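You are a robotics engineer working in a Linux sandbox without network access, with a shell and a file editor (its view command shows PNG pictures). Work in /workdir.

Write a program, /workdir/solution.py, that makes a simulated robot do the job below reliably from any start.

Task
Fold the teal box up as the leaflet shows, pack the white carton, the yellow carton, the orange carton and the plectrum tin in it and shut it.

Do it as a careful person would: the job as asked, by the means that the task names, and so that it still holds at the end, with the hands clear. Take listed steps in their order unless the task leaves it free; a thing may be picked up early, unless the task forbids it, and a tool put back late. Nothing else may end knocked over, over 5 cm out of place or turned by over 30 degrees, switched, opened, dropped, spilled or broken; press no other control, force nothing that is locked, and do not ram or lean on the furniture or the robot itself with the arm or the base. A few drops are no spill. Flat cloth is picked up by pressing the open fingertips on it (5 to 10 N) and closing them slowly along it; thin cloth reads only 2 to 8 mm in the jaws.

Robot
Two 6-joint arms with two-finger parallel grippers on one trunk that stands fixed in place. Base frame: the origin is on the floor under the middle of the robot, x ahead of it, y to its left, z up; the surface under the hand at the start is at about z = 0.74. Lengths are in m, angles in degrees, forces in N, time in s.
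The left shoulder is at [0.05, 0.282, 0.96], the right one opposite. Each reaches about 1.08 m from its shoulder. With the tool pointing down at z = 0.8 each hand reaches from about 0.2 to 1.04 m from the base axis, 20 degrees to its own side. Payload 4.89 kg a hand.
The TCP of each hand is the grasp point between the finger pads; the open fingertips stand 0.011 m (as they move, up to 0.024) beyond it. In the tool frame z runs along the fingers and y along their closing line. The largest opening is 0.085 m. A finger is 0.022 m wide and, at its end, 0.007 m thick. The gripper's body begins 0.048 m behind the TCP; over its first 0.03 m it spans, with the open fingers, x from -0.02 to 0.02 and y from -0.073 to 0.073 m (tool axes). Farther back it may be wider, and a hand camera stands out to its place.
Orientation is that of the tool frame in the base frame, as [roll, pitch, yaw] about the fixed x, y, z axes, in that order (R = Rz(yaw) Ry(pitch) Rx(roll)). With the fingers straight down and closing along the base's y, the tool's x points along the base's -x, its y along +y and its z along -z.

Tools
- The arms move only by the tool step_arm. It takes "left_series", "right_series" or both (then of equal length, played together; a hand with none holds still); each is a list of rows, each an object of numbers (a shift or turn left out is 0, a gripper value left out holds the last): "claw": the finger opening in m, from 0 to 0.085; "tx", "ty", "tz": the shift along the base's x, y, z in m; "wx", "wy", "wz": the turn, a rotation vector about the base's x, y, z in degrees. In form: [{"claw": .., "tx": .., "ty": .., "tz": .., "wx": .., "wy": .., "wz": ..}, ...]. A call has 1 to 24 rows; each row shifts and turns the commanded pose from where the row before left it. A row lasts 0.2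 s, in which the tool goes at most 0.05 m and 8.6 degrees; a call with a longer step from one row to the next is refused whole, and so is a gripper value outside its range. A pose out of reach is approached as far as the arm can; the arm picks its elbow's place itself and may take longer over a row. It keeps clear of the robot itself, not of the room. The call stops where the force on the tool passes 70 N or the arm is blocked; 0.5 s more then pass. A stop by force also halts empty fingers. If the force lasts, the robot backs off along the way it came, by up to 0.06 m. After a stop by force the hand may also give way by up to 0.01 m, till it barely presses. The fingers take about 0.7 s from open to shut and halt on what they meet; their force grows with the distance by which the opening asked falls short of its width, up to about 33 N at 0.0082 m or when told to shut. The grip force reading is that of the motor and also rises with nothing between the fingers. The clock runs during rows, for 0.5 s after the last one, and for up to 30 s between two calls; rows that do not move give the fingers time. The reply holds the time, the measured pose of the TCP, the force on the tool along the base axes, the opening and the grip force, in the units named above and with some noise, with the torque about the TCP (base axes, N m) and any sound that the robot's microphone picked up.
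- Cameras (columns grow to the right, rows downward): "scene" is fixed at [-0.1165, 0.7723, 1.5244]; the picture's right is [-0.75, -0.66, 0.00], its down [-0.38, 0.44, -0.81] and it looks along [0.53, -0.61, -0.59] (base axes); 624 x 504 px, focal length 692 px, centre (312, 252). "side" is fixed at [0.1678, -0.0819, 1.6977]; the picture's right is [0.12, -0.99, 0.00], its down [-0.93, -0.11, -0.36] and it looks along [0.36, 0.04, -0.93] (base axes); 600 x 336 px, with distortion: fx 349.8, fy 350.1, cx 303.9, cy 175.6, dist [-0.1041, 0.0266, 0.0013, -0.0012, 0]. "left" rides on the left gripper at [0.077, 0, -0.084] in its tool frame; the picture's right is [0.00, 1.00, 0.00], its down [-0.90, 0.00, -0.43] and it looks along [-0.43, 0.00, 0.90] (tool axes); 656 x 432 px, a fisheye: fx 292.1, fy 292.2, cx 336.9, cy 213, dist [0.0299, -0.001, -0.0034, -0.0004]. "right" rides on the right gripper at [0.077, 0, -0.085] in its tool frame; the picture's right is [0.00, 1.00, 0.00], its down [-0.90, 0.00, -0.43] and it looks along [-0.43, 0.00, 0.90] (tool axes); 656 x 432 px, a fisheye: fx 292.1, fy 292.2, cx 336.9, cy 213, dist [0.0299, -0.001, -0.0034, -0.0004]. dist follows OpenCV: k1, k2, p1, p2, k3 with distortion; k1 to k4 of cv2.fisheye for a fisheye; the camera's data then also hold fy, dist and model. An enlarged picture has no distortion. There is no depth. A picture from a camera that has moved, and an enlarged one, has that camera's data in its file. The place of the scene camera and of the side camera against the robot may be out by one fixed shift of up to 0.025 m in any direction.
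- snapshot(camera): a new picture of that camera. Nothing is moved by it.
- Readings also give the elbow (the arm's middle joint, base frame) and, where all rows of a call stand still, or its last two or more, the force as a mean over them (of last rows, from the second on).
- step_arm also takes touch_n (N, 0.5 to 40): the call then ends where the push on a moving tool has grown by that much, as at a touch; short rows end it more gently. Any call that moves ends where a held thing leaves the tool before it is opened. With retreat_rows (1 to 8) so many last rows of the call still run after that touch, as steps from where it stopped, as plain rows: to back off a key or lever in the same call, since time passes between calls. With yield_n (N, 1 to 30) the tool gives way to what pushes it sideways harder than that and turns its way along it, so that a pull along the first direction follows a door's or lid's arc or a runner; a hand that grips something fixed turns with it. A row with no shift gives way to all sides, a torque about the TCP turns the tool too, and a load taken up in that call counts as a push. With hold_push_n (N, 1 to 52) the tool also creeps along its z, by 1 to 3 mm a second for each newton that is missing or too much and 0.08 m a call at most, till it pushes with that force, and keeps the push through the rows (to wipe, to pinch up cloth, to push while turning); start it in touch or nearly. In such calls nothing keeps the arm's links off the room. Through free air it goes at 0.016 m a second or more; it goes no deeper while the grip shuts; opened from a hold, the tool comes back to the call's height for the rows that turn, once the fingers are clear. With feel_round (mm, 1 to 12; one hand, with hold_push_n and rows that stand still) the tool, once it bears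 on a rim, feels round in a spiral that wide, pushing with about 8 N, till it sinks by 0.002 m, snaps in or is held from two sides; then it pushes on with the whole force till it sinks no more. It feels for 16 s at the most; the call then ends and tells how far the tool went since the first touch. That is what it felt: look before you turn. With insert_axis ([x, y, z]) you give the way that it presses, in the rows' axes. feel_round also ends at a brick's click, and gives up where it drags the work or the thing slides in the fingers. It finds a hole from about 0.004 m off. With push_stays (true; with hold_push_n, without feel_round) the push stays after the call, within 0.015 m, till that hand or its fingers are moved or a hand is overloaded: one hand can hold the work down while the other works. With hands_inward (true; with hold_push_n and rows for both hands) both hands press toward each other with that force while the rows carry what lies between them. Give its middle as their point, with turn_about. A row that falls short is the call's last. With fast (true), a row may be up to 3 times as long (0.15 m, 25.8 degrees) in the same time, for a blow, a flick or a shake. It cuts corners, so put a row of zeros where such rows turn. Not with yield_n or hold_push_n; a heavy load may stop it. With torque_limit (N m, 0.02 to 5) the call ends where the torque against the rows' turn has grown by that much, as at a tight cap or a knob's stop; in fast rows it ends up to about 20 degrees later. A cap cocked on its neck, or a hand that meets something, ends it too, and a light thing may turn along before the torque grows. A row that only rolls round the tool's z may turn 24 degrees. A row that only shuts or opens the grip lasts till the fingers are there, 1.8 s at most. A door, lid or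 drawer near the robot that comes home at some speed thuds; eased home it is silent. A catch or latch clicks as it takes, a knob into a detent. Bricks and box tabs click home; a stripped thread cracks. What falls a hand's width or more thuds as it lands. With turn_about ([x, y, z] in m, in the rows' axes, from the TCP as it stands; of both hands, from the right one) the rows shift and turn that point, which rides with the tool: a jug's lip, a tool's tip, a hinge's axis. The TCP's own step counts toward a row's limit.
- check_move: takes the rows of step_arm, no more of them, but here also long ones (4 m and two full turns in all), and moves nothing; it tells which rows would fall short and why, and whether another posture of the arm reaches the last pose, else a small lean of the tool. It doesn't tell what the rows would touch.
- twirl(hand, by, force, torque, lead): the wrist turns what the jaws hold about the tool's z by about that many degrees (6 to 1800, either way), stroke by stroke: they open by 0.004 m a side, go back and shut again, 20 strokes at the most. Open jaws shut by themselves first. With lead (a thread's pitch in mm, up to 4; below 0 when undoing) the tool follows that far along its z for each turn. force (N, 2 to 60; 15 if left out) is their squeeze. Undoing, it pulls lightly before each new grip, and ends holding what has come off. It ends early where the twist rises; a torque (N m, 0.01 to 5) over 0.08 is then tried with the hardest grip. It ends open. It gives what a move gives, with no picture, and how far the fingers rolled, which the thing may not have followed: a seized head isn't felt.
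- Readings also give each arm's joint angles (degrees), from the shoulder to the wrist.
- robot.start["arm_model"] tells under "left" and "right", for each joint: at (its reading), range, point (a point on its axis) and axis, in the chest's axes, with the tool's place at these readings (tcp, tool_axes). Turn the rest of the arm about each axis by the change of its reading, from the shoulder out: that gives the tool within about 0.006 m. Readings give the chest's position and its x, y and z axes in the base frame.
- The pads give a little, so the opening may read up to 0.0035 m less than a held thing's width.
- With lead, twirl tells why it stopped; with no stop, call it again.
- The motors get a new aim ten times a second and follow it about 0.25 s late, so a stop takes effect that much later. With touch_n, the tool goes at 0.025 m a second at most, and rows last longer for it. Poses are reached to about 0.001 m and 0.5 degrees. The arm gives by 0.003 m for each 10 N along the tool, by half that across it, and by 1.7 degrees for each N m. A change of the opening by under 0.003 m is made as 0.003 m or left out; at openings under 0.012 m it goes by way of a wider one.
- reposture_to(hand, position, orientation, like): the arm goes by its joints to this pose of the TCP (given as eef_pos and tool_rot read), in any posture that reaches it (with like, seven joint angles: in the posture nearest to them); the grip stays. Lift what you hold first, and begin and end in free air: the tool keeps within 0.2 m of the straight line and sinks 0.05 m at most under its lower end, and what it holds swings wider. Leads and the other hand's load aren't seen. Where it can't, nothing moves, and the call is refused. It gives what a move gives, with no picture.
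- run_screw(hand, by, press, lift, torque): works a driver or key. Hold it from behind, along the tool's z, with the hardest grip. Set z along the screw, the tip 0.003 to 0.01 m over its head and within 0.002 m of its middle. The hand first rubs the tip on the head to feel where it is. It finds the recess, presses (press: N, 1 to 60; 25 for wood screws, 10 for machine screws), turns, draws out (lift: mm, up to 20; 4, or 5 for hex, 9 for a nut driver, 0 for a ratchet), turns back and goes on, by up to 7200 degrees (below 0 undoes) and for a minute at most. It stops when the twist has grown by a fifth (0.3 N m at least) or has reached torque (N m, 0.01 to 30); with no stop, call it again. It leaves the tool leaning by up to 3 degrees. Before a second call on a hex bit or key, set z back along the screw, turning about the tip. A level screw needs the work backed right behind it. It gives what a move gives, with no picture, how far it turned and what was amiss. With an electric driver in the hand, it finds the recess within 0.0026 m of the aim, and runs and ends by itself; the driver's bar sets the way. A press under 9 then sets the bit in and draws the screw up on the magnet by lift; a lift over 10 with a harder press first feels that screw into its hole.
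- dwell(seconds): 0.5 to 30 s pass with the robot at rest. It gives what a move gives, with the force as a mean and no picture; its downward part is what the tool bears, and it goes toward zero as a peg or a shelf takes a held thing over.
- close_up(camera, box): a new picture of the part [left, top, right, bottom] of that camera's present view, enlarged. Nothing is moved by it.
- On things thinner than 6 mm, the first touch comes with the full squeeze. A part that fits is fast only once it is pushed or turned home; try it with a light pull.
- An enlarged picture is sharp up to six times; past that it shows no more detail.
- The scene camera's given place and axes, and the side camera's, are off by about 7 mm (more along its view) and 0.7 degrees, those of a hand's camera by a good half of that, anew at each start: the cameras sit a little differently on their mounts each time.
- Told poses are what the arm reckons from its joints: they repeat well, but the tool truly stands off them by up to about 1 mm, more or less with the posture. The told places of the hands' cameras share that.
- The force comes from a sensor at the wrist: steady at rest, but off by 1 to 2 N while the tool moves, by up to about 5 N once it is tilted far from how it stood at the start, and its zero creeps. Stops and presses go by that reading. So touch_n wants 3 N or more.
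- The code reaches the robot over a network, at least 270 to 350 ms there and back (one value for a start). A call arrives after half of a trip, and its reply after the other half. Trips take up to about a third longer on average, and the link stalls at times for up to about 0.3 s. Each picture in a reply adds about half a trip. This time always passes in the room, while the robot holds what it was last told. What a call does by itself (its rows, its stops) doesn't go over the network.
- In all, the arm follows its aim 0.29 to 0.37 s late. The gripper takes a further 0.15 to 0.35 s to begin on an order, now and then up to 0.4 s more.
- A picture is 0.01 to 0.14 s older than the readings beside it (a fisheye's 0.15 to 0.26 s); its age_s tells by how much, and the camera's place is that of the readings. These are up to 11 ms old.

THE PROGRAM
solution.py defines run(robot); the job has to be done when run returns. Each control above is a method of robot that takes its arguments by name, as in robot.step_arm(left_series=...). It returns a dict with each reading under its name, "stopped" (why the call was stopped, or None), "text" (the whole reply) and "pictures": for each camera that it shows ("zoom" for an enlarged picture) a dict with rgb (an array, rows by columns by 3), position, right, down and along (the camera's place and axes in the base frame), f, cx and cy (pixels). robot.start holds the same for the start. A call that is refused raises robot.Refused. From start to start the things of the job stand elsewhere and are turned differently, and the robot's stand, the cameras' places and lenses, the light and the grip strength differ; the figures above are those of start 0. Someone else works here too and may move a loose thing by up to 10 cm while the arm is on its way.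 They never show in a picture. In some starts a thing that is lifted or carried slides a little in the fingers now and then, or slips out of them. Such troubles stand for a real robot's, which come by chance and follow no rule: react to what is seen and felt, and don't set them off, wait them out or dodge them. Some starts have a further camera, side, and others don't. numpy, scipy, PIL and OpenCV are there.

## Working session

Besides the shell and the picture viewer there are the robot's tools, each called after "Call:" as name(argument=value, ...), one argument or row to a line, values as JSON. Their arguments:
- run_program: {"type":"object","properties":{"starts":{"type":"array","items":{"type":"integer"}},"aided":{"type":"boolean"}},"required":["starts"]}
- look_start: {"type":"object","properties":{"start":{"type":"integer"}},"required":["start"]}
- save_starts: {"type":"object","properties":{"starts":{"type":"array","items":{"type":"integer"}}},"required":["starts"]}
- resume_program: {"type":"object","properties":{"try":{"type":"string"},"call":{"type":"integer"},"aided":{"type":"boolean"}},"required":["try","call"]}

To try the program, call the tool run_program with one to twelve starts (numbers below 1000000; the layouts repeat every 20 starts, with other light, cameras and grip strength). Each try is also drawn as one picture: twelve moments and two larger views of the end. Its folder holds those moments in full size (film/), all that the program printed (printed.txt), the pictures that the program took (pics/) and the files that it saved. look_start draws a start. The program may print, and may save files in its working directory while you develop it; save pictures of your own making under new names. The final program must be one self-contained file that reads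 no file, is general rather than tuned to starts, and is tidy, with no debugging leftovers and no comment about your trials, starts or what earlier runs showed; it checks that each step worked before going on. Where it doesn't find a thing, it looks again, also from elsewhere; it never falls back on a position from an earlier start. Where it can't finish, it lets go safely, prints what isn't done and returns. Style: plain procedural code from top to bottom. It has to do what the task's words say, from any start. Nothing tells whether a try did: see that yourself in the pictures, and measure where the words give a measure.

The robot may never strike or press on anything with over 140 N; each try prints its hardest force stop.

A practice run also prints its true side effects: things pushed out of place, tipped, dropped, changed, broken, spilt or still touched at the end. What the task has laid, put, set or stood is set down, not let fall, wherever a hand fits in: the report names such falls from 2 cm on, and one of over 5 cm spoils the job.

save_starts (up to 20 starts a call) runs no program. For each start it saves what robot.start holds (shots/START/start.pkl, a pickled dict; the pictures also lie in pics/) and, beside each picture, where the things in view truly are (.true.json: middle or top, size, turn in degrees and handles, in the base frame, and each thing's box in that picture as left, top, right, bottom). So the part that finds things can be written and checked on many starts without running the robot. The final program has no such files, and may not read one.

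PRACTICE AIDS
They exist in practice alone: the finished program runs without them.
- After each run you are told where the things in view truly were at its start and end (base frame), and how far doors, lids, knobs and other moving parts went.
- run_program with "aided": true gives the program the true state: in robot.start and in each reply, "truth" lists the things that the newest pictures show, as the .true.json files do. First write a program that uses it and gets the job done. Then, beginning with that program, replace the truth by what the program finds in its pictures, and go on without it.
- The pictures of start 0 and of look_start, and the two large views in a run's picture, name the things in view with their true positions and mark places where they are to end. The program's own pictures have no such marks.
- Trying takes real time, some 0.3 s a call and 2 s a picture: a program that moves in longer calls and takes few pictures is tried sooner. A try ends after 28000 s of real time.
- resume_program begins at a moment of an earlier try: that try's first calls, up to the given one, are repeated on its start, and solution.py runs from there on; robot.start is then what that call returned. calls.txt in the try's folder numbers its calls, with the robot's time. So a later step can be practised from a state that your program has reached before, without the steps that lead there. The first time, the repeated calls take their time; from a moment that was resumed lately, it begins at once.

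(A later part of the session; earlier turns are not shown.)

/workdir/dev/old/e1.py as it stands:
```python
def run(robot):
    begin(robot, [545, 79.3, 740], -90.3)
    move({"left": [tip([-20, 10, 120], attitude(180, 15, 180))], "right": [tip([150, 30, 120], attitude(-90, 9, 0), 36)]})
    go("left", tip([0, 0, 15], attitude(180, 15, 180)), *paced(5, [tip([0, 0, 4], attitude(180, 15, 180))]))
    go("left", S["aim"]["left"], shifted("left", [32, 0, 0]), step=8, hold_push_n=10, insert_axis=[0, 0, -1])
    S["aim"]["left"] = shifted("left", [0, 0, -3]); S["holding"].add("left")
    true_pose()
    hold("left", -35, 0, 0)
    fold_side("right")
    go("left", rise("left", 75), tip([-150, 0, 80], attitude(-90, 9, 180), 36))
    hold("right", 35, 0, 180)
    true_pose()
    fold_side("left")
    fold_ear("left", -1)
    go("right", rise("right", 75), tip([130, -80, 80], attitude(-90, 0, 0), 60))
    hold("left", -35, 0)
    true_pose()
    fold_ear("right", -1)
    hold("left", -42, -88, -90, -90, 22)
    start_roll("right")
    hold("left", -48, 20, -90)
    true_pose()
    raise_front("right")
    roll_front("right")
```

```bash
cd /workdir; cat dev/e1.py; echo ------; cat dev/e2.py; echo -----; cat dev/mk.py; echo -----; cat dev/dbg.py
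```

```text
def roll_front():
    def push(wall, roll, lean=0, r=28, off=0):
        (p, normal), R = on_inner_wall(32, wall, roll, r, off), attitude(-90, lean, -90, 12)
        across = R.apply([1, 0, 0])
        return tip(p + 5 * normal + 6 * across + R.apply([0, 0, 5]), R)

    def straddle(roll, lean, slack=1):
        p, R = on_inner_wall(-32, 90, roll, 36)[0], attitude(180, lean, -90, -15)
        return tip(p, R, (p[1] + 60.5 + slack) / cosd(lean), np.sign(R.apply([0, 1, 0])[1]))
    hold("left", -48, 55, -90)
    first = push(40, 40, 12, 22, off=12)
    go("right", above(first, 125), above(first, 90), first)
    for p in (push(45, 48, 12, 22), push(60, 52, 4, 22), push(70, 60, -8, 20), push(75, 72, -16, 19), push(78, 84, -20, 18), push(80, 96, -22, 18), push(83, 106, -24, 19), push(88, 118, -26, 21)):
        go("right", p, step=6); peek()
        if np.linalg.norm(force("right")) > 20: raise GiveUp("x")
    first = straddle(112, 18, 12)
    go("left", risen("left"), (first[0] + 50 * UP,) + first[1:], (first[0] + 6 * UP,) + first[1:]); peek()
    go("left", straddle(115, 18, 3), straddle(125, 14), step=4, still=2); peek()
    R = attitude(-90, 0, 0, 14)
    go("right", shifted("right", [5, -5, 30]), tip([55, -55, 70], R), step=20); peek()
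    for points in ([straddle(138, 8), straddle(150, 3)], [straddle(160, 0)], [straddle(170, 0)], [straddle(180, 0)]):
        go("left", *points, step=3, still=2); peek()
    go("left", S["aim"]["left"][:2] + (0,), still=4); peek()
    for z in (54, 50, 47, 44, 41, 38):
        go("right", tip([55, -55, z], R), step=4, still=2); peek()
    go("right", tip([55, -55, 70], R))
    go("left", S["aim"]["left"][:2] + (30,), still=4); peek()
    raise GiveUp("x")
------


def roll_front():
    def push(wall, roll, lean=0, r=28, off=0):
        (p, normal), R = on_inner_wall(32, wall, roll, r, off), attitude(-90, lean, -90, 12)
        across = R.apply([1, 0, 0])
        return tip(p + 5 * normal + 6 * across + R.apply([0, 0, 5]), R)

    def straddle(roll, lean, slack=1):
        p, R = on_inner_wall(-32, 90, roll, 36)[0], attitude(180, lean, -90, -15)
        return tip(p, R, (p[1] + 60.5 + slack) / cosd(lean), np.sign(R.apply([0, 1, 0])[1]))
    hold("left", -48, 55, -90)
    first = push(40, 40, 12, 22, off=12)
    go("right", above(first, 125), above(first, 90), first)
    for p in (push(45, 48, 12, 22), push(60, 52, 4, 22), push(70, 60, -8, 20), push(75, 72, -16, 19), push(78, 84, -20, 18), push(80, 96, -22, 18), push(83, 106, -24, 19), push(88, 118, -26, 21)):
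        go("right", p, step=6); peek()
        if np.linalg.norm(force("right")) > 20: raise GiveUp("x")
    first = straddle(112, 18, 12)
    go("left", risen("left"), (first[0] + 50 * UP,) + first[1:], (first[0] + 6 * UP,) + first[1:]); peek()
    go("left", straddle(115, 18, 3), straddle(125, 14), step=4, still=2); peek()
    R = attitude(-90, 0, 0, 14)
    go("right", shifted("right", [5, -5, 30]), tip([55, -55, 70], R), step=20); peek()
    for points in ([straddle(138, 8), straddle(150, 3)], [straddle(160, 0)], [straddle(170, 0)], [straddle(180, 0)]):
        go("left", *points, step=3, still=2); peek()
    go("left", S["aim"]["left"][:2] + (0,), still=4); peek()
    for z in (54, 50, 47, 44, 41, 38):
        go("right", tip([55, -55, z], R), step=4, still=2); peek()
    go("right", tip([55, -55, 70], R))
    go("left", S["aim"]["left"][:2] + (30,), still=4); peek()
    raise GiveUp("x")


def bend(hand, at, length, angle, seconds):
    r = 0.72 * length
    under = [at(length + 7, 50), at(length + 7, 4), at(length - 1, 4), at(0.82 * length, 0.3 * length), at(0.6 * length, 0.5 * length), at(0.3 * length, 0.58 * length)]
    over = [at(r * cosd(a) + 1.5 * sind(a), 1.5 + r * sind(a) - 1.5 * cosd(a)) for a in np.linspace(90, angle, 5)]
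    go(hand, *under[int(local(fingertips(hand))[2] < 50):], *over, step=10, still=5 * seconds); peek()
    go(hand, at(-0.3 * length, 0.8 * length), at(0.3 * length, 0.9 * length), at(0.8 * length, length + 10), at(0.8 * length, 75), step=20)
-----
"""mk.py [final] [aided] [stop=words] [from=RUN:STEP] [exp=file]"""
import sys, glob, pickle, base64, os, ast
os.chdir('/workdir')
a = dict((x.split('=') + [True])[:2] for x in sys.argv[1:])
s = ''.join(open(f'dev/{n}.py').read() for n in ('core', 'see', 'things', 'track', 'fold', 'job'))
if 'final' not in a:
    if 'exp' in a: s += open(f"dev/{a['exp']}.py").read()
    s += open('dev/dbg.py').read() + f"AIDED = {'aided' in a}\nSTOP = {a.get('stop')!r}\n"
    if 'from' in a:
        r, k = a['from'].split(':'); d = glob.glob(f'runs/{r}*')[0]
        def states(d):
            f = open(d + '/states.pkl', 'rb'); out = []
            while True:
                try: out.append(pickle.load(f))
                except EOFError: return out
        st = states(d); x = [x for x in st if x['steps'] == int(k)][0]
        import re
        m = re.search(r'b64decode\("(.*)"\)', open(d + '/solution.py').read())
        x['first'] = st[0]['S'] if st[0]['steps'] == 1 else pickle.loads(base64.b64decode(m.group(1)))['first']
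        s += f'RESUME = pickle.loads(base64.b64decode("{base64.b64encode(pickle.dumps(x)).decode()}"))\n'
        print(os.path.basename(d), 'call', x['n'], 't', x['t'], [l.strip() for l in open(d + '/calls.txt') if l.split()[0] == str(x['n'])])
    else: s += 'RESUME = None\n'
ast.parse(s); open('solution.py', 'w').write(s)
os.system('python3 -m pyflakes solution.py 2>/dev/null | head')
-----


# ================================================================ development hooks
import pickle, base64, sys
np.set_printoptions(precision=1, suppress=True, linewidth=200)
LOG = open("log.txt", "w")
DBG = {"truth": {}, "n": 0}
NAMES = {"front wall": "front", "wall top": "ledge", "inner wall": "inner", "back wall": "back", "lid": "lid", "lid flap": "flap", "left lid wing": "left wing", "right lid wing": "right wing"}
def note(s):
    LOG.write(s + "\n"); LOG.flush()
def caller(skip=("move", "go", "_move", "dmove", "dsight_box", "dlook", "caller", "<listcomp>")):
    f, out = sys._getframe(), []
    while f and len(out) < 2:
        if f.f_code.co_name not in skip: out.append(f.f_code.co_name)
        f = f.f_back
    return "<".join(out)
def true_box():
    T = DBG["truth"]; out = {}
    if "teal box" in T:
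        b = T["teal box"]; out.update(x=1000 * b["centre"][0], y=1000 * b["centre"][1], yaw=b["yaw"])
    for n, t in T.items():
        if n.startswith("teal box ") and "now" in t:
            out[NAMES.get(n[9:], n[9:])] = t["now"]
    return out
def short(n): return "".join(w[0] for w in n.split()).upper() if " " in n else n
class Spy:
    def __init__(s, robot): s.robot = robot; s.Refused = robot.Refused; s.start = robot.start
    def __getattr__(s, name):
        def call(**k):
            r = getattr(s.robot, name)(**k); DBG["n"] += 1
            if "truth" in r: DBG["truth"] = {t["name"]: t for t in r["truth"]}
            return r
        return call
_move, _look, _sight_box, _insist, _sight_thing, _sight_held = move, look, sight_box, insist, sight_thing, sight_held
def dmove(paths, **k):
    try: return _move(paths, **k)
    finally:
        r = S["reply"]; s = f"#{DBG['n']} t={r['t']} {caller()}"
        for h in paths:
            s += f" {h[0]} {local(fingertips(h))} err {local(measured(h)[0]) - local(S['aim'][h][0])} F {turned(-S['box']['yaw']).apply(force(h))} o {gap(h):.1f}"
        for h in set(S["holding"]) - set(paths): s += f" | hold {turned(-S['box']['yaw']).apply(force(h))}"
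        if r["stopped"]: s += " STOP " + r["stopped"][:110]
        extra = [l for l in r["text"].split("\n") if not re.match(r"(left|right)_(eef|tool|ft|opening|gripper|joint|elbow|mean|still)|(left|right) joints allow|chest|t:|stopped", l)]
        note(s + " " + " ".join(extra)[:300])
def dlook(hand):
    v = DBG["view"] = _look(hand)
    pickle.dump(dict(n=DBG["n"], where=caller(), view=v, box=dict(S["box"]), fix=S["fix"], truth=DBG["truth"], true=true_box(), things=S.get("things"), tips=fingertips(hand)), open("views.pkl", "ab"))
    return v
def dsight_box(hand, *changed):
    before = dict(S["box"])
    if AIDED:
        v = look(hand); t = true_box(); S["box"].update(t)
        if "ledge" in t and "inner" in t: S["box"]["ledge"] = S["box"]["inner"] = (t["ledge"] + t["inner"]) / 2
        p = fit_box([v], S["box"], {"x": 8, "y": 8, "yaw": 4}, spans=(4, 3, 3))[0]
        d = np.array([p[k] - S["box"][k] for k in ("x", "y", "yaw")])
        if np.hypot(*d[:2]) < 2.5 and abs(d[2]) < 1: S["box"].update(p)
        else: note(f"   fit off {d}")
    else: _sight_box(hand, *changed)
    b, t = S["box"], true_box()
    s = f"#{DBG['n']} BOX {caller()} {np.array([b['x'], b['y'], b['yaw']])} moved {np.array([b[k] - before[k] for k in ('x', 'y', 'yaw')])}"
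    if "x" in t: s += f" err {np.array([b['x'] - t['x'], b['y'] - t['y'], wrapped(b['yaw'] - t['yaw'])])}"
    s += " " + " ".join(f"{short(k)}={b[k]:.0f}" + (f"({t[k]:.0f})" if k in t and abs(t[k] - b[k]) > 2 else "") for k in list(PANELS)[1:] if abs(b[k]) > 2 or abs(t.get(k, 0)) > 2)
    note(s)
def dthing(f):
    def g(hand, name):
        r = f(hand, name); th = r if isinstance(r, dict) else S["things"][name]; t = DBG["truth"].get(name)
        s = f"#{DBG['n']} THING {f.__name__} {name} local {local(th['at'])} yaw {th['yaw']:.0f} " + (f"score {r['score']:.2f} off {th['at'] - fingertips(hand)}" if isinstance(r, dict) else f"moved {r:.1f}")
        if t: s += f" err {th['at'] - 1000 * np.array(t['centre']) - height_of(name) / 2 * UP} {wrapped(th['yaw'] - t['yaw'], 180):.0f} tilt {t['tilt']}"
        note(s); return r
    return g
def dinsist(what, step, *a):
    DBG["steps"] = DBG.get("steps", 0) + 1
    if RESUME and DBG["steps"] <= RESUME["steps"]:
        if DBG["steps"] == RESUME["steps"]: S.update(RESUME["S"])
        elif DBG["steps"] == 1: S.update({k: v for k, v in RESUME["first"].items()})
        return
    note(f"== {DBG['steps']} {what}")
    _insist(what, step, *a)
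    state = {k: v for k, v in S.items() if k not in ("robot", "reply")}
    pickle.dump(dict(steps=DBG["steps"], t=S["reply"]["t"], n=DBG["n"], S=state), open("states.pkl", "ab"))
    if DBG["steps"] == 1: note(f"z {S['box']['z']:.1f} table {S['table']} fix {S['fix']}")
    if STOP and STOP in what: raise GiveUp("stop")
_print = print
def print(*a): note("PRINT " + " ".join(map(str, a))); _print(*a)
move, look, sight_box, insist, sight_thing, sight_held = dmove, dlook, dsight_box, dinsist, dthing(_sight_thing), dthing(_sight_held)
_run = run
def run(robot):
    if RESUME:
        DBG["n"] = RESUME["n"]
        if "left_eef_pos" not in robot.start: robot.start = robot.dwell(seconds=0.5); DBG["n"] += 1
    _run(Spy(robot))
def peek(what="", hand=None):
    r = S["robot"].snapshot(camera=hand or "scene"); t = true_box()
    note(f"#{DBG['n']} <{what}> " + " ".join(f"{short(k)}={v:.1f}" for k, v in t.items() if abs(v) > 1))
def zoom(hand, p, half):
    v = _look(hand); c = project(v, world(p)[None])[0]
    S["robot"].close_up(camera=hand, box=[int(max(0, c[0] - half)), int(max(0, c[1] - half * .66)), int(min(655, c[0] + half)), int(min(431, c[1] + half * .66))])
```

```bash
cd /workdir; cat dev/see.py; cat dev/track.py; cat dev/things.py
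```

```text
# ---------------------------------------------------------------- seeing the box

def both_sides(points):
    return points + [(-x, y) for x, y in points[::-1]]


# Panels of the flat blank: parent, a point on the hinge, the way the panel points from it, outline.
PANELS = {
    "floor": (None, (0, 0), 0, both_sides([(91.5, -59), (91.5, 59)])),
    "front": ("floor", (0, -59), -90, both_sides([(93, -104.2), (93, -59)])),
    "ledge": ("front", (0, -104.2), -90, both_sides([(88.5, -110.9), (88.5, -104.2)])),
    "inner": ("ledge", (0, -110.9), -90, both_sides([(32, -154.5), (35, -157.6), (65, -157.6), (68, -154.5), (86.5, -154.5), (88.5, -110.9)])),
    "back": ("floor", (0, 59), 90, both_sides([(93, 59), (93, 104)])),
    "lid": ("back", (0, 104), 90, both_sides([(87, 104), (87, 212)])),
    "flap": ("lid", (0, 212), 90, both_sides([(82, 212), (71, 249.5)])),
}
for name, s in (("left", -1), ("right", 1)):
    for part, parent, hinge, out, outline in (
            ("side", "floor", (91.5, 0), 90 - 90 * s, [(91.5, -56), (136.7, -56), (136.7, 56), (91.5, 56)]),
            ("front ear", name + " side", (0, -56), -90, [(94.5, -56), (94.5, -115), (125, -115), (135, -96), (135, -56)]),
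            ("back ear", name + " side", (0, 56), 90, [(94.5, 56), (135, 56), (135, 90), (125, 108.5), (94.5, 108.5)]),
            ("wing", "lid", (87, 0), 90 - 90 * s, [(87, 110.5), (95, 113), (105, 119.5), (115, 132.5), (122, 146.5), (124.7, 155), (124.7, 192.3), (87, 206.3)])):
        PANELS[f"{name} {part}"] = (parent, (s * hinge[0], hinge[1]), out, [(s * x, y) for x, y in outline][::s])


def look(hand):
    return {"hand": hand, **S["robot"].snapshot(camera=hand)["pictures"][hand]}


def eye(view):
    """Corrected place and axes of the camera that took a view."""
    fix = S["fix"][view["hand"]]
    axes = np.column_stack([view["right"], view["down"], view["along"]])
    return 1000 * np.array(view["position"]) + axes @ fix[:3], axes @ Rot.from_rotvec(fix[3:], degrees=True).as_matrix()


def project(view, points):
    place, axes = eye(view)
    p = (points - place) @ axes
    r = np.hypot(p[..., 0], p[..., 1]) + 1e-9
    a = np.minimum(np.arctan2(r, p[..., 2]), 1.6)
    a = a * np.polyval([*view["dist"][::-1], 1], a * a)
    return p[..., :2] * (a / r)[..., None] * [view["f"], view["fy"]] + [view["cx"], view["cy"]]


def colours(view, pixels):
    pixels = pixels.astype(np.float32)
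    return cv2.remap(view["rgb"].astype(np.float32), pixels[..., 0], pixels[..., 1], cv2.INTER_LINEAR)


def tealness(rgb):
    return (rgb[..., 1] + rgb[..., 2]) / 2 - rgb[..., 0]


def is_lit(rgb):
    return rgb.max(-1) > 55


def is_teal(rgb):
    return tealness(rgb) > 0.16 * rgb.max(-1) + 5


def grid(centre, yaw, half, step, z):
    """Level grid of points round a centre; rows run along the heading yaw."""
    u, v = np.meshgrid(*[np.arange(-round(h / step), round(h / step) + 1) * step for h in half])
    return np.array([*centre[:2], z]) + u[..., None] * heading(yaw) + v[..., None] * heading(yaw + 90)


def panel_frames(pose):
    frames = {None: (Rot.from_euler("z", pose["yaw"], degrees=True).as_matrix(), np.array([pose["x"], pose["y"], pose["z"] + 1.5]))}
    for name, (parent, hinge, out, _) in PANELS.items():
        R, t = frames[parent]
        Q = cv2.Rodrigues(np.radians(pose.get(name, 0)) * heading(out - 90))[0]
        frames[name] = R @ Q, t + R @ (np.eye(3) - Q) @ [*hinge, 0]
    return frames


def rim_of(outline, step=5):
    """Points along an outline, with the outward direction at each."""
    points, normals = [], []
    for a, b in zip(np.array(outline), np.roll(outline, -1, 0)):
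        n = int(np.ceil(np.linalg.norm(b - a) / step))
        points += [[*(a + (b - a) * k / n), 0] for k in range(n)]
        normals += [np.array([b[1] - a[1], a[0] - b[0], 0]) / np.linalg.norm(b - a) * (1 < k < n - 1) for k in range(n)]
    return np.array(points), np.array(normals)


RIMS = {name: rim_of(panel[3]) for name, panel in PANELS.items()}


def faces(view, pose, swell=0.0):
    """Rim of each panel's face that looks toward the camera, in the base frame."""
    frames, place, rims = panel_frames(pose), eye(view)[0], {}
    for name, (points, normals) in RIMS.items():
        R, t = frames[name]
        rims[name] = (points + swell * normals) @ R.T + t + 1.5 * R[:, 2] * np.sign((place - t) @ R[:, 2])
    return rims


def match_outline(view, pose, span):
    """Pairs the points on the box's outline in a view with the nearby edges of the teal."""
    rims = faces(view, pose)
    mask = np.zeros(view["rgb"].shape[:2], np.float32)
    for rim in rims.values():
        cv2.fillPoly(mask, [np.int32(16 * project(view, rim))], 1, shift=4)
    pixels = project(view, np.vstack(list(rims.values())))
    along = np.vstack([np.roll(p, -1, 0) - np.roll(p, 1, 0) for p in (project(view, rim) for rim in rims.values())])
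    swollen = project(view, np.vstack(list(faces(view, pose, 1.0).values()))) - pixels
    normal = along[:, ::-1] * [1, -1] / (np.linalg.norm(along, axis=1, keepdims=True) + 1e-9)
    normal *= np.sign(np.round((normal * swollen).sum(1, keepdims=True), 3))
    steps = np.arange(-span - 3, span + 3.1, 0.5)
    line = (pixels[:, None] + steps[:, None] * normal[:, None]).astype(np.float32)
    covered = cv2.remap(mask, line[..., 0], line[..., 1], cv2.INTER_LINEAR)
    free = normal.any(1) & (covered[:, (steps > 2) & (steps < 5)].max(1) < 0.1)
    rgb = colours(view, line)
    teal = tealness(rgb)
    fall = (teal[:, :-12] - teal[:, 12:] + 2 * (teal[:, 4:-8] - teal[:, 8:-4])) * is_teal(rgb[:, :-12]) * (~is_teal(rgb) & is_lit(rgb))[:, 12:]
    best, rows = (fall * (1 - 0.3 * np.abs(steps[6:-6]) / span)).argmax(1), np.arange(len(line))
    window = teal[rows[:, None], best[:, None] + np.arange(13)]
    inside = (window - window[:, -1:]) / (window[:, :1] - window[:, -1:] + 1e-6)
    offset = steps[best] + 0.5 * (np.clip(inside, 0, 1).sum(1) - 0.5)
    good = free & (fall[rows, best] > 0)
    expected = free & is_lit(rgb[:, np.abs(steps) < 4]).all(1)
    return good, normal[good], (pixels + offset[:, None] * normal)[good], expected.sum()


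def fit_box(views, pose, doubt, calibrate=False, spans=(12, 8, 5, 3, 3)):
    """Refines the entries of pose that have a doubt. Gives the pose and the share of the outline that agrees."""
    keys = list(doubt)
    start = np.array([pose[k] for k in keys] + [0.0] * 12 * calibrate)
    sigma = np.array([doubt[k] for k in keys] + [4, 4, 4, 0.6, 0.6, 0.6] * 2 * calibrate)

    def unpack(x):
        if calibrate:
            S["fix"] = dict(zip(HANDS, x[len(keys):].reshape(2, 6)))
        return {**pose, **dict(zip(keys, x))}

    def misses(x):
        p = unpack(x)
        return np.concatenate([((project(v, np.vstack(list(faces(v, p).values()))[good]) - found) * normal).sum(1)
                               for v, (good, normal, found, _) in zip(views, matches)])

    x = start.copy()
    for span in spans:
        matches = [match_outline(v, unpack(x), span) for v in views]
        miss = misses(x)
        J = np.column_stack([(misses(x + 0.1 * e) - miss) / 0.1 for e in np.eye(len(x))])
        step = np.zeros(len(x))
        for _ in range(8):
            w = 0.3 / (1 + ((miss + J @ step) / (span / 4)) ** 2)
            step = -np.linalg.solve(J.T * w @ J + np.diag(sigma ** -2.0), J.T * w @ miss + (x - start) / sigma ** 2)
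        x += step
    miss = misses(x)
    return unpack(x), (np.abs(miss) < 1.5).sum() / max(20, sum(m[3] for m in matches))


def search_box(views, pose, yaws, half, step=5):
    """Slides the box's outline over the teal that the views show on the table and gives the best pose."""
    z = pose["z"] + 3
    table = grid([pose["x"], pose["y"]], 0, np.add(half, 300), step, z)
    evidence = [2 * np.float32(is_teal(rgb)) - np.float32(is_lit(rgb) | is_teal(rgb)) for rgb in (colours(v, project(v, table)) for v in views)]
    best = -np.inf, pose
    for yaw in yaws:
        score = 0
        for view, seen in zip(views, evidence):
            place, shape = eye(view)[0], np.zeros((600 // step + 1,) * 2, np.float32)
            for rim in faces(view, {**pose, "yaw": yaw}).values():
                shadow = place + (rim - place) * (place[2] - z) / np.maximum(place[2] - rim[:, 2:], 10)
                cv2.fillPoly(shape, [np.int32(16 * (shadow[:, :2] - [pose["x"], pose["y"]] + 300) / step)], 1, shift=4)
            score = score + cv2.matchTemplate(seen, shape, cv2.TM_CCORR)
        row, column = np.unravel_index(score.argmax(), score.shape)
        if score.max() > best[0]:
            x, y, _ = table[row + 300 // step, column + 300 // step]
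            best = score.max(), {**pose, "x": x, "y": y, "yaw": yaw}
    return best[1]


def find_things(views):
    """Finds the three cartons and the tin. The palest carton is the white one, the reddest the orange one."""
    table = S["table"]
    for more in ([], [(table["edge"] + 170, 0, 320, 220, 0, 10, 0), (table["edge"] + 320, 0, 320, 220, 0, 10, 0)]):
        views = views + look_round(more)
        cartons, tins = [[f for view in views for f in finder(view, np.array([520, -220 * side_of(view["hand"]), S["box"]["z"] + height]), 300)
                          if table["edge"] + 15 < f["at"][0] < table["leaflet"] - 20 and table["right"] + 40 < f["at"][1] < table["left"] - 40]
                         for finder, height in ((cartons_in, 20), (tins_in, 16))]
        if len(apart(cartons)) >= 3 and tins:
            break
    else:
        raise Snag("not all four things are in sight")
    best = apart(cartons)[:3]
    for one in best:
        r, g, b = np.mean([f["colour"] for f in cartons if np.linalg.norm(f["at"] - one["at"]) < 20], axis=0)
        one["pallor"], one["hue"] = b / r, (g - b) / (r - b + 1)
    white, *coloured = sorted(best, key=lambda f: -f["pallor"])
    S["things"] = dict(zip(CARTONS + (TIN,), [white, *sorted(coloured, key=lambda f: -f["hue"]), apart(tins)[0]]))


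def closely(view, name, at, yaw):
    if name == TIN:
        return tins_in(view, at, 8, 0.5, 0.6)
    return cartons_in(view, at, 16, 0.5, yaw + np.arange(-6, 6.1, 1.5), 0.7)


def sight_thing(hand, name):
    """Finds a thing again under a hand's camera, and tells how far it is from where it was thought to be."""
    view, thing = look(hand), S["things"][name]
    others = [t["at"] for n, t in S["things"].items() if n != name]
    for rough in (tins_in if name == TIN else cartons_in)(view, thing["at"], 140):
        for fine in closely(view, name, rough["at"], rough["yaw"])[:1]:
            if all(np.linalg.norm((fine["at"] - at)[:2]) > 20 for at in others):
                moved = np.linalg.norm(fine["at"] - thing["at"]) + 0.5 * abs(wrapped(fine["yaw"] - thing["yaw"], 180)) * (name != TIN)
                thing.update(at=fine["at"], yaw=fine["yaw"])
                return moved
    raise Snag(f"the {name} is not in sight")


def sight_held(hand, name):
    across = S["aim"][hand][1].apply([1, 0, 0])
    found = closely(look(hand), name, fingertips(hand) + 12 * UP, np.degrees(np.arctan2(across[1], across[0])))
    if not found:
        raise Snag(f"the {name} is not between the fingers")
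    return found[0]


def sight_box(hand, *changed):
    pose, agreement = fit_box([look(hand)], S["box"], {"x": 8, "y": 8, "yaw": 4})
    S["box"].update(pose)


# ---------------------------------------------------------------- seeing the cartons, the tin and the table

CARTONS = ("white carton", "yellow carton", "orange carton")
TIN = "plectrum tin"


def peaks(score, least):
    return np.argwhere((score > least) & (score == cv2.dilate(score, np.ones((9, 9)))))


def apart(found):
    kept = []
    for one in sorted(found, key=lambda f: -f["score"]):
        if all(np.linalg.norm(one["at"] - k["at"]) > 27 for k in kept):
            kept.append(one)
    return kept


def carton_top(step):
    """Brightness of a carton's top: a dark bar with six dots, and a line of print beside it."""
    u, v, _ = grid([0, 0], 0, (38, 15), step, 0).transpose(2, 0, 1)
    bar = np.hypot(np.maximum(abs(u) - 25, 0), np.maximum(abs(v - 6) - 2, 0))
    dots = np.hypot((u % 8.9) - 4.45, v - 6) + 9 * (abs(u) > 27)
    top = 1 - np.clip((5 - bar) / step + 0.5, 0, 1) + np.clip((2.5 - dots) / step + 0.5, 0, 1) - 0.3 * (abs(u) < 31) * (abs(v + 8.7) < 3.5)
    return cv2.GaussianBlur(np.float32(top), (0, 0), 1.2 / step)


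def cartons_in(view, centre, half, step=2.0, yaws=range(0, 180, 6), least=0.76):
    """Cartons with their tops level with centre and within half of it, the best first."""
    found = []
    for yaw in yaws:
        points = grid(centre, yaw, (half + 40, half + 16), step, centre[2])
        rgb = colours(view, project(view, points))
        red = cv2.GaussianBlur(rgb[..., 0], (0, 0), 0.7)
        flat = (red + 5) / (cv2.morphologyEx(red, cv2.MORPH_CLOSE, np.ones((int(18 / step) | 1, 1))) + 5)
        for top in (carton_top(step), carton_top(step)[::-1, ::-1].copy()):
            score = cv2.matchTemplate(flat, top, cv2.TM_CCOEFF_NORMED)
            for row, column in peaks(score, least):
                part = np.s_[row:row + top.shape[0], column:column + top.shape[1]]
                colour = np.median(rgb[part][top > 0.93], axis=0)
                lettering = flat[part][abs(top - 0.7).mean(1) < 0.1, int(9 / step):-int(9 / step)].std(1).mean()
                if tealness(colour) < 0.1 * colour[0] and colour[0] > 60 and red[part].std() > 0.1 * colour[0]:
                    found.append({"score": score[row, column] + lettering, "at": points[row + top.shape[0] // 2, column + top.shape[1] // 2],
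                                  "yaw": yaw, "colour": colour})
    return apart(found)


def tins_in(view, centre, half, step=2.0, least=0.75):
    """The same for the tin, which is red, or white where it glares, but never yellowish like the table."""
    points = grid(centre, 0, (half + 36, half + 36), step, centre[2])
    rgb = colours(view, project(view, points))
    yellow = (rgb[..., 1] - rgb[..., 2]) / (rgb[..., 0] + 1)
    metal = np.clip(1.6 - 9 * yellow, 0, 1) * (rgb[..., 0] > rgb[..., 1] - 8) * (rgb[..., 0] > 45)
    around, place = grid([0, 0], 0, (36, 36), step, 0)[..., :2], eye(view)[0]
    wall = 16 / (place[2] - centre[2] + 16) * (half < 30)
    discs = [24 * (1 - k * wall) - np.linalg.norm(around - k * wall * (place - centre)[:2], axis=2) for k in (0, 0.5, 1)]
    shape = np.float32(np.clip(np.max(discs, axis=0) / step + 0.5, 0, 1))
    score = cv2.matchTemplate(np.float32(metal), shape, cv2.TM_CCOEFF) / (shape.var() * shape.size)
    n = len(shape) // 2
    return apart([{"score": score[r, c], "at": points[r + n, c + n], "yaw": 0} for r, c in peaks(score, least)])


def steepest_rise(profile, places, allowed):
    rise = profile[6:] - profile[:-6]
    return places[3:-3][np.argmax(np.convolve(rise, [1, 2, 3, 2, 1], "same") * allowed[3:-3])]


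def measure_table(views):
    """Finds the table's near edge, its two ends and the foot of the leaflet, from how warm the colours are."""
    points = grid([600, 0], 0, (450, 700), 4, S["box"]["z"])
    x, y, near = points[0, :, 0], points[:, 0, 1], abs(local(points.reshape(-1, 3)).reshape(points.shape) - [0, 46, 0])
    rgb = np.stack([colours(view, project(view, points)) for view in views])
    usable = is_lit(rgb) & ~is_teal(rgb)
    warm = ((rgb[..., 0] - rgb[..., 2]) / (rgb.max(-1) + 1) * usable).sum(0) / np.maximum(usable.sum(0), 1)
    blank = (near[..., 0] < 143) & (near[..., 1] < 210)
    wood = np.median(warm[~blank & (near[..., 0] < 220) & (near[..., 1] < 150)])
    warm = np.where(blank, 1, np.minimum(warm / wood, 1))
    edge = steepest_rise(np.median(warm[abs(y) < 400], 0), x, (x > 190) & (x < S["box"]["x"]))
    across = np.percentile(warm[:, (x > edge + 60) & (x < edge + 400)], 80, 1) * (abs(y) < 670)
    paper = cv2.morphologyEx(np.uint8(warm < 0.45), cv2.MORPH_OPEN, np.ones((15, 15)))[abs(y) < 300].any(0) & (x > edge + 300)
    return {"edge": edge, "right": y[(across < 0.85) & (y < 0)].max(), "left": y[(across < 0.85) & (y > 0)].min(),
            "leaflet": x[paper].min() if paper.any() else x[-1]}
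```

```bash
cd /workdir; cat dev/job.py; cat dev/vw.py; cat dev/dry.py
```

```text
# ---------------------------------------------------------------- handling the cartons and the tin

def width_of(name):
    return 48 if name == TIN else 32


def height_of(name):
    return 16 if name == TIN else 20


def core_of(name, at, yaw):
    """Points along a thing's middle; it reaches half its width beyond them."""
    return at[:2] + np.outer([0] if name == TIN else [-29, -15, 0, 15, 29], heading(yaw)[:2])


def room(points, name):
    """Distance from these points to the nearest thing other than that one."""
    return min(np.linalg.norm(points[:, None] - core_of(n, t["at"], t["yaw"]), axis=2).min() - width_of(n) / 2 for n, t in S["things"].items() if n != name)


def grip_heading(name):
    """Where the camera points when the jaws stand across a thing."""
    thing = S["things"][name]
    if name != TIN:
        return 180 + wrapped(thing["yaw"], 180)
    return max((180, 210, 150, 240, 120, 270), key=lambda a: min(30, room(thing["at"][:2] + np.outer([-38, 38], heading(a + 90)[:2]), name)))


def pick_up(hand, name):
    thing, wide, first = S["things"][name], width_of(name) + 16, grip_heading(name)

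    def at(height, opening=wide):
        return spot(thing["at"] + height * UP, attitude(first + wrapped(grip_heading(name) - first, 180)), opening)

    go(hand, risen(hand, 110), above(at(35), 110), at(35), still=1)
    for _ in range(4):
        moved = sight_thing(hand, name)
        go(hand, above(at(35), 75 if moved > 20 else 0), at(35), still=1)
        if moved < 3:
            break
    else:
        raise Snag("it does not lie still")
    if go(hand, at(-12), step=5, touch_n=5):
        raise Snag("the fingers met something on the way down")
    go(hand, at(-12, width_of(name) - 3), still=2)
    S["load"] = hand, name
    go(hand, at(18, width_of(name) - 3), step=12, loaded=True)


def put_down(hand, name, at, camera, route):
    """Carries what a hand holds along a route of fingertip places and sets it down with its top at at."""
    R, opening = attitude(camera), S["aim"][hand][2]
    go(hand, *[spot(p, R, opening) for p in route], step=25, still=1, loaded=True)
    held = sight_held(hand, name)
    twist = turned(0 if name == TIN else wrapped(camera - held["yaw"], 180))
    p = at + twist.apply(fingertips(hand) - held["at"])
    go(hand, spot([*p[:2], route[-1][2]], twist * R, opening), loaded=True)
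    go(hand, slowly(5, spot(p + 8 * UP, twist * R, opening)), spot(p - 6 * UP, twist * R, opening), step=2, touch_n=4, loaded=True)
    if fingertips(hand)[2] > p[2] + 8:
        raise Snag("it met something on the way down")
    let_go()
    S["things"][name].update(at=at, yaw=camera)
    go(hand, spot(at + 55 * UP, R, width_of(name) + 8), step=15, still=1)
    if sight_thing(hand, name) > 10:
        raise Snag("it does not lie where it was put")


def let_go():
    hand, name = S["load"]
    S["load"] = None
    go(hand, S["aim"][hand][:2] + (width_of(name) + 8,), still=2)
    go(hand, shifted(hand, 25 * UP), step=12)


def hand_for(name):
    return "left" if S["things"][name]["at"][1] > S["box"]["y"] else "right"


def clearance(name, at, yaw, y):
    """How far a thing at that place is from the work: the strip round y, and all that the blank slides over."""
    core, outline = core_of(name, at, yaw), np.vstack([points[::2] for points, _ in RIMS.values()])
    swept = np.vstack([turned(a).apply(outline)[:, :2] + [u, v] for u, v, a in slide_path(S["box"], (S["station"][0], y, -90))[::2]])
    return min(abs(core[:, 1] - y).min() - 174, np.linalg.norm(core[:, None] - swept, axis=2).min() - 10) - width_of(name) / 2


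def in_the_way(y):
    return [name for name, thing in S["things"].items() if clearance(name, thing["at"], thing["yaw"], y) < 0]


def move_aside(name):
    thing, table, hand = S["things"][name], S["table"], hand_for(name)
    stand_aside(other(hand))
    pick_up(hand, name)
    places = [np.array([x, y, S["box"]["z"] + height_of(name)]) for x in np.arange(max(table["edge"] + 80, 380), min(table["leaflet"] - 130, 680), 20)
              for y in np.arange(table["right"] + 120, table["left"] - 120, 20) if (y - S["box"]["y"]) * side_of(hand) < 0]
    for place in sorted(places, key=lambda p: np.linalg.norm(p - thing["at"])):
        if room(core_of(name, place, 0), name) > width_of(name) / 2 + 35 and clearance(name, place, 0, S["station"][1]) > 20:
            return put_down(hand, name, place, 180, [place + 18 * UP])
    raise GiveUp(f"there is no free place for the {name}")


def pack(name, x):
    hand = hand_for(name)
    s = side_of(hand)
    stand_aside(other(hand))
    retire(hand)
    sight_box(hand)
    pick_up(hand, name)
    route = [world([165 * s, 0, 38]), world([145 * s, 0, 67]), world([x, 3, 67])]
    put_down(hand, name, world([x, 3, 3 + height_of(name)]), S["box"]["yaw"] + (outward(hand) if name == TIN else -90) + 360, route)


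def close_ranks():
    """Pushes the cartons together to the left, which makes room for the tin."""
    R = attitude(0)
    stand_aside("left")
    retire("right")
    sight_box("right")
    go("right", tip([75, 3, 80], R, 30), tip([75, 3, 55], R, 30))
    if go("right", tip([75, 3, 13], R, 30), step=5, touch_n=5):
        raise Snag("the fingers met something on the way down")
    go("right", tip([32, 3, 13], R, 30), step=5)
    go("right", tip([40, 3, 13], R, 30), tip([40, 3, 75], R, 30))
    for name, x in zip(CARTONS, (-59, -27, 5)):
        S["things"][name]["at"] = world([x, 3, 23])
    retire("right")
    sight_box("right")


# ---------------------------------------------------------------- the job

def look_round(places):
    """Both hands look from these fingertip places (x, y, distance to either side, height, camera, lean, toward)."""
    views = []
    for x, y, spread, height, camera, lean, toward in places:
        move({hand: [spot([x, y - spread * side_of(hand), S["box"]["z"] + height], attitude(180 + camera * side_of(hand), lean, -toward * side_of(hand)))]
              for hand in HANDS}, still=1)
        views += [look(hand) for hand in HANDS]
    return views


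def survey():
    """Finds the blank, trues the hands' cameras on it, feels the table's height and finds the things to pack."""
    box = S["box"]
    move({hand: [risen(hand, 345)] for hand in HANDS})
    views = look_round([(470, 0, 190, 345, 0, 12, 0), (630, 0, 190, 345, 0, 8, 0)])
    box.update(search_box(views, {**box, "x": 550, "y": 0}, range(-180, 180, 4), (300, 350)))
    x, y, _ = world([0, 45, 0])
    views += look_round([(x - 20, y, 110, 215, 90, 0, 0), (x - 60, y, 150, 190, 0, 15, 90)])
    pose, agreement = fit_box(views, box, {"x": 30, "y": 30, "yaw": 10, "z": 5}, True, (14, 10, 6, 4, 3, 3))
    if agreement < 0.8:
        raise Snag("the flat blank is not clearly seen")
    box.update(pose)
    upright = turned(-box["yaw"]) * attitude(180)
    go("right", tip([0, 0, 75], upright), tip([0, 0, 15], upright))
    if not go("right", tip([0, 0, -12], upright), step=1.5, touch_n=4):
        raise Snag("no table under the finger")
    box["z"] = fingertips("right")[2] - 3 + 0.3 * force("right")[2]
    go("right", risen("right"), spot([x - 60, y - 150, box["z"] + 190], attitude(180, 15, -90)), still=1)
    pose, agreement = fit_box(views + [look("right")], box, {"x": 30, "y": 30, "yaw": 10}, True, (10, 6, 4, 3, 3))
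    box.update(pose)
    if fit_box([look("right")], box, {"x": 1, "y": 1}, spans=(3,))[1] < 0.8:
        raise Snag("the blank has been moved")
    S["table"] = measure_table(views[:4])
    find_things(views)


def station(near, far, wish):
    """A place for the box with that much room before and behind its middle, as near to wish as may be."""
    return max(S["table"]["edge"] + near, min(wish, S["table"]["leaflet"] - far)), S["station"][1], -90


def stand_back():
    if S["load"]:
        go(S["load"][0], shifted(S["load"][0], -70 * UP), step=3, touch_n=4)
        let_go()
    for hand in sorted(HANDS, key=lambda h: h in S["holding"]):
        stand_aside(hand)


def insist(what, step, *arguments):
    """Runs a step till its own checks pass."""
    for S["attempt"] in range(4):
        try:
            if S["attempt"]:
                stand_back()
            return step(*arguments)
        except Snag as snag:
            print(f"Trying again to {what}: {snag}")
    raise GiveUp(f"could not {what}")


def prepare():
    insist("find the blank and the things to pack", survey)
    S["station"] = 0, 0, -90
    S["station"] = station(183, 275, 520)
    y = min(range(-50, 51, 10), key=lambda y: (len(in_the_way(y)), abs(y)))
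    S["station"] = S["station"][0], y, -90
    for name in in_the_way(y):
        insist(f"move the {name} aside", move_aside, name)


def fold_tray():
    for hand in ("right", "left"):
        insist(f"fold the {hand} side", fold_side, hand)
    for hand in ("left", "right"):
        insist(f"fold the {hand} front ear", fold_ear, hand, "front")
    insist("crease the inner wall", start_roll)
    insist("raise the front wall", raise_front)
    insist("roll the front wall", roll_front)
    insist("lock the front wall", lock_front)


def fold_lid():
    S["station"] = station(95, 305, 500)
    for hand in ("left", "right"):
        insist(f"fold the {hand} back ear", fold_ear, hand, "back")
    insist("fold the right wing", fold_wing, "right")
    insist("fold the flap", fold_flap)
    insist("fold the left wing", fold_wing, "left")
    S["station"] = station(95, 250, 500)
    insist("raise the back wall", raise_back)


def fill():
    S["station"] = None
    for name, x in zip(CARTONS, (-55, -6, 43)):
        insist(f"pack the {name}", pack, name, x)
    insist("push the cartons together", close_ranks)
    insist(f"pack the {TIN}", pack, TIN, 51)


def begin(robot):
    S.update(robot=robot, reply=robot.start, holding={}, load=None, station=None, attempt=0, fix={hand: np.zeros(6) for hand in HANDS},
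             box={"x": 500.0, "y": 0.0, "z": 740.0, "yaw": -90.0, **dict.fromkeys(list(PANELS)[1:], 0.0)})
    S["aim"] = {hand: measured(hand) + (round(gap(hand)),) for hand in HANDS}


def run(robot):
    begin(robot)
    try:
        prepare()
        fold_tray()
        fold_lid()
        fill()
        insist("shut the lid", shut_lid)
        print("The box is folded, packed and shut.")
    except (GiveUp, robot.Refused) as reason:
        print(f"The job is not done: {reason}")
    stand_back()
import pickle,glob,time,sys
from PIL import Image
exec(''.join(open(f'/workdir/dev/{n}.py').read() for n in ('core','see','things','track','fold','job')))
np.set_printoptions(precision=1,suppress=True,linewidth=200)
def views_of(run):
    out=[]
    for d in sorted(glob.glob(f'/workdir/runs/{run}*')):
        try: f=open(d+'/views.pkl','rb')
        except FileNotFoundError: continue
        while True:
            try: out.append(dict(pickle.load(f),run=d.split('/')[-1]))
            except EOFError: break
    return out
def draw(r,pose=None,matches=False,scale=1):
    S['fix']=r['fix']; v=r['view']; im=cv2.resize(v['rgb'],None,fx=scale,fy=scale,interpolation=cv2.INTER_CUBIC).copy()
    if pose:
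        for rim in faces(v,pose).values(): cv2.polylines(im,[np.int32(16*((project(v,rim)+.5)*scale-.5))],True,(255,0,0),1,cv2.LINE_AA,4)
        if matches:
            for p in match_outline(v,pose,matches)[2]: cv2.circle(im,tuple(np.int32(16*((p+.5)*scale-.5))),24,(255,255,0),-1,cv2.LINE_AA,4)
    cv2.putText(im,f"{r['run'][:3]}#{r['n']} {r['where']}",(5,15),0,.5,(255,255,0),1)
    return im
def sheet(ims,cols,w=None):
    if w: ims=[cv2.resize(i,(w,i.shape[0]*w//i.shape[1]),interpolation=cv2.INTER_AREA) for i in ims]
    ims=ims+[ims[0]*0]*(-len(ims)%cols)
    Image.fromarray(np.vstack([np.hstack(ims[i:i+cols]) for i in range(0,len(ims),cols)])).save('/tmp/m.png')
if __name__=='__main__' and len(sys.argv)>2 and sys.argv[0].endswith('vw.py'):
    R={r['n']:r for r in views_of(sys.argv[1])}
    o=dict((a.split('=')+[1])[:2] for a in sys.argv[2:] if not a.isdigit())
    sheet([draw(R[int(n)],None if 'plain' in o else {**R[int(n)]['box'],**(R[int(n)]['true'] if 'true' in o else {})},int(o.get('m',0))) for n in sys.argv[2:] if n.isdigit()],int(o.get('c',3)),int(o.get('w',0)))
"""Dry run of solution.py with a kinematic stand-in: reports hand-hand clearance per call."""
import sys, runpy, os, numpy as np
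from scipy.spatial.transform import Rotation as Rot
from scipy.spatial import cKDTree
def boxpts(x, y, z, d=5):
    g = [np.linspace(a, b, max(2, int((b - a) / d) + 1)) for a, b in (x, y, z)]
    P = np.stack(np.meshgrid(*g, indexing='ij'), -1)
    m = np.ones(P.shape[:3], bool); m[1:-1, 1:-1, 1:-1] = False
    return P[m]
def model(o):
    r = np.sqrt(57.15**2 - (o / 2 - 5.2)**2) - 32.9; dz = r - 24; parts = {}
    for s in (-1, 1):
        P = [boxpts((-11, 11), (o/2, o/2 + 6.5), (-13 + dz, 24 + dz)), boxpts((-7, 7), (o/2, o/2 + 13), (-20 + dz, 18 + dz))]
        parts[f'finger{s}'] = np.vstack(P) * [1, s, 1]
        k = 30 + o / 2; L = 61 + 12 * o / 85
        P = [boxpts((-14 - 4 * t, 14 + 4 * t), (0 if t > .3 else o / 2, k + (L - k) * t), (z - 2, z + 2)) for t in np.linspace(0, 1, 9) for z in [(-18 + dz) * (1 - t) + (-58 + dz / 2) * t]]
        P.append(boxpts((-18, 18), (0, L), (-70, -58)))
        parts[f'link{s}'] = np.vstack(P) * [1, s, 1]
    a = np.radians(np.arange(0, 360, 8))
    parts['body'] = np.vstack([np.c_[R * np.cos(a), R * np.sin(a), a * 0 + z] for z in np.arange(-300, -75, 6) for R in [38 if z > -165 else 46]])
    parts['camera'] = np.vstack([boxpts((58, 98), (-20, 20), (-114, -76)), boxpts((35, 70), (-10, 10), (-135, -105))])
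    parts['smallbox'] = boxpts((-56, -30), (-22, 22), (-120, -78))
    return np.vstack(list(parts.values())), sum([[k] * len(v) for k, v in parts.items()], [])
cache = {}
import pickle
ARM = pickle.load(open('/workdir/shots/14/start.pkl', 'rb'))['arm_model']
IDX = [0, 1, 3, 4, 5, 6]
def fk(h, q):
    m = ARM[h]; R = np.eye(3); t = np.zeros(3); P = []; A = []
    for j, i in enumerate(IDX):
        a = np.array(m['axis'][i]); a /= np.linalg.norm(a); p = np.array(m['point'][i])
        P.append(R @ p + t); A.append(R @ a)
        Q = Rot.from_rotvec(a * np.radians(q[j] - m['at'][i])).as_matrix()
        t = t + R @ (p - Q @ p); R = R @ Q
    up = np.array([0, 0, 0.96])
    return R @ np.array(m['tcp']) + t + up, R @ np.array(m['tool_axes']).T, np.array(P) + up, np.array(A)
def ik(h, q, p, R, n=25):
    q = np.array(q, float)
    for _ in range(n):
        x, M, P, A = fk(h, q)
        e = np.r_[p - x, 0.3 * Rot.from_matrix(R @ M.T).as_rotvec()]
        if np.abs(e).max() < 3e-4: break
        J = np.vstack([np.cross(A, x - P).T, 0.3 * A.T])
        d = np.degrees(J.T @ np.linalg.solve(J @ J.T + 1e-4 * np.eye(6), e))
        q += d * min(1, 20 / np.abs(d).max()); q[2] = max(q[2], 2)
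    return q, np.abs(e).max(), P
def capsules(h, P, x):
    pts = []
    for a, b, r in ((P[2], P[3], .045), (P[3], P[4], .046), (P[4], P[5], .046)):
        pts += [np.r_[a + (b - a) * t, r] for t in np.linspace(0, 1, 12)]
    ax = (P[5] - x) / np.linalg.norm(P[5] - x)
    pts += [np.r_[x + ax * t, .045] for t in np.linspace(.17, .27, 6)]
    return np.array(pts)
OFF = {}
class Refused(Exception): pass
class Fake:
    Refused = Refused
    def __init__(s):
        s.p = {'left': np.array([500., 250, 1066]), 'right': np.array([520., -200, 1070])}
        s.R = {h: Rot.from_euler('xyz', [180, 0, 180], degrees=True) for h in s.p}; s.o = {h: 85. for h in s.p}; s.q = {h: np.array(ARM[h]['at'])[IDX] for h in s.p}; s.t = 0; s.n = 0
        s.start = s.reply(); s.start['pictures'] = {}
    def reply(s, stopped=None):
        r = {'t': round(s.t, 1), 'stopped': stopped, 'text': ''}
        for h in s.p:
            r.update({h + '_eef_pos': s.p[h] / 1000, h + '_tool_rot': s.R[h].as_euler('xyz', degrees=True), h + '_opening': max(s.o[h], 0) / 1000, h + '_ft_force': [0, 0, 0], h + '_gripper_force': 0})
        return r
    def pts(s, h):
        k = int(round(s.o[h] / 5) * 5)
        if k not in cache: cache[k] = model(k)
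        return s.R[h].apply(cache[k][0]) + s.p[h], cache[k][1]
    def dwell(s, seconds): s.t += seconds; return s.reply()
    def step_arm(s, left_series=None, right_series=None, **k):
        rows = {h: r for h, r in (('left', left_series), ('right', right_series)) if r}; best = (999,); stop = None; warn = {}
        for h in rows: s.p[h] = s.p[h] + OFF.pop(h, 0)
        n = len(next(iter(rows.values()))); assert 1 <= n <= 24
        for i in range(n):
            for h, r in rows.items():
                r = r[i]; d = np.array([r.get(a, 0) for a in ('tx', 'ty', 'tz')]); w = np.array([r.get(a, 0) for a in ('wx', 'wy', 'wz')])
                assert np.linalg.norm(d) <= 0.05001 * (3 if k.get('fast') else 1), r
                s.p[h] = s.p[h] + 1000 * d; s.R[h] = Rot.from_rotvec(w, degrees=True) * s.R[h]; s.o[h] = 1000 * r.get('claw', s.o[h] / 1000)
                if k.get('touch_n') and s.pts(h)[0][:, 2].min() < 739: stop = 'as much as was asked'
                P = s.pts(h)[0]; c = (FOOT + 0.51 * (P[:, 2] - 740) - P[:, 0])[P[:, 2] < 1010]
                if len(c) and c.min() < min(20, warn.get('leaflet', 99)): warn['leaflet'] = round(c.min())
            s.t += 0.2; caps = {}
            for h in s.p:
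                s.q[h], e, P = ik(h, s.q[h], s.p[h] / 1000, s.R[h].as_matrix())
                rng = np.array(ARM[h]['range'])[IDX]; margin = np.minimum(s.q[h] - rng[:, 0], rng[:, 1] - s.q[h])
                if h in rows and i > 0 and (e > 1e-3 or margin.min() < 10): warn[h] = f'{h} REACH err {e * 1000:.0f} q {s.q[h].round()}'
                caps[h] = capsules(h, P, s.p[h] / 1000)
            a, b = caps.values()
            gap = 1000 * (np.linalg.norm(a[:, None, :3] - b[None, :, :3], axis=2) - a[:, None, 3] - b[None, :, 3]).min()
            if gap < min(25, warn.get('gap', 99)): warn['gap'] = round(gap)
            (A, na), (B, nb) = s.pts('left'), s.pts('right')
            d, j = cKDTree(A).query(B, distance_upper_bound=40); m = d.argmin()
            if d[m] < best[0]: best = (round(d[m]), f'row {i + 1}/{n}', 'L ' + na[j[m]], 'R ' + nb[m])
            who = [f.name for f in __import__('traceback').extract_stack() if f.filename.endswith('solution.py')]
            if set(who) & {'press_on', 'retire', 'stand_aside', 'put_down', 'pick_up', 'let_go', 'close_ranks'} and 'table' in S:
                F = G['panel_frames'](S['box']); Q = {k: FILL[k] @ F[k][0].T + F[k][1] for k in FILL if (FILL[k] @ F[k][0].T + F[k][1])[:, 2].max() > 750}
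                for h in rows:
                    P, names = s.pts(h); low = np.flatnonzero(P[:, 2] < 900)
                    for k2, q in Q.items():
                        if len(low):
                            d = cKDTree(q).query(P[low], distance_upper_bound=12)[0]
                            if d.min() < min(8, warn.get(k2, (99,))[0]): warn[k2] = (round(d.min()), h[0], names[low[d.argmin()]])
            if stop: break
        if k.get('push_stays'):
            for h in rows: OFF[h] = 0.45 * k['hold_push_n'] * np.array(k['insert_axis'])
        s.t += 1; s.n += 1
        if best[0] < LIM or warn:
            f = sys._getframe(); st = []
            while f: 
                if f.f_code.co_filename.endswith('solution.py') and f.f_code.co_name not in ('move', 'go', 'insist', 'run'): st.append(f'{f.f_code.co_name}:{f.f_lineno}')
                f = f.f_back
            print(s.n, best if best[0] < LIM else '', warn or '', ' < '.join(st[:2]))
        return s.reply(stop)
LIM = float(sys.argv[1]); EDGE, FOOT, Y = map(float, sys.argv[2:5])
os.chdir('/tmp')
g = runpy.run_path('/workdir/solution.py'); G = g['run'].__globals__; S = G['S']
G['sight_box'] = lambda *a, **k: None; G['pushed_back'] = lambda *a: 14; G['sight_thing'] = lambda *a: 0
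G['sight_held'] = lambda h, n: {'at': G['fingertips'](h) + [0, 0, 12], 'yaw': 0}
_gap = G['gap']; G['gap'] = lambda h: 9 if sys._getframe(1).f_code.co_name in ('raise_front', 'roll_front', 'raise_back', 'fold_ear') else _gap(h)
import cv2
FILL = {k: np.array([(x, y, 0) for x in np.arange(-138, 138, 2.) for y in np.arange(-160, 252, 2.) if cv2.pointPolygonTest(np.float32(p[3]), (x, y), False) >= 0]) for k, p in G['PANELS'].items()}
def survey():
    S['box'].update(x=EDGE + 200, y=40, yaw=float(sys.argv[5]) if len(sys.argv) > 5 else -70); S['table'] = dict(edge=EDGE, leaflet=FOOT, left=600, right=-600)
    S['things'] = {n: dict(at=np.array([EDGE + x, y, 760]), yaw=a) for n, x, y, a in zip(G['CARTONS'] + (G['TIN'],), (130, 290, 290, 140), (230, 330, -300, -170), (30, 80, -40, 0))}
G['survey'] = survey
_way = G['in_the_way']; G['in_the_way'] = lambda y: _way(y) if y == Y else [0] * 9
f = Fake()
g['run'](f); print('calls', f.n, 'time', round(f.t))
```

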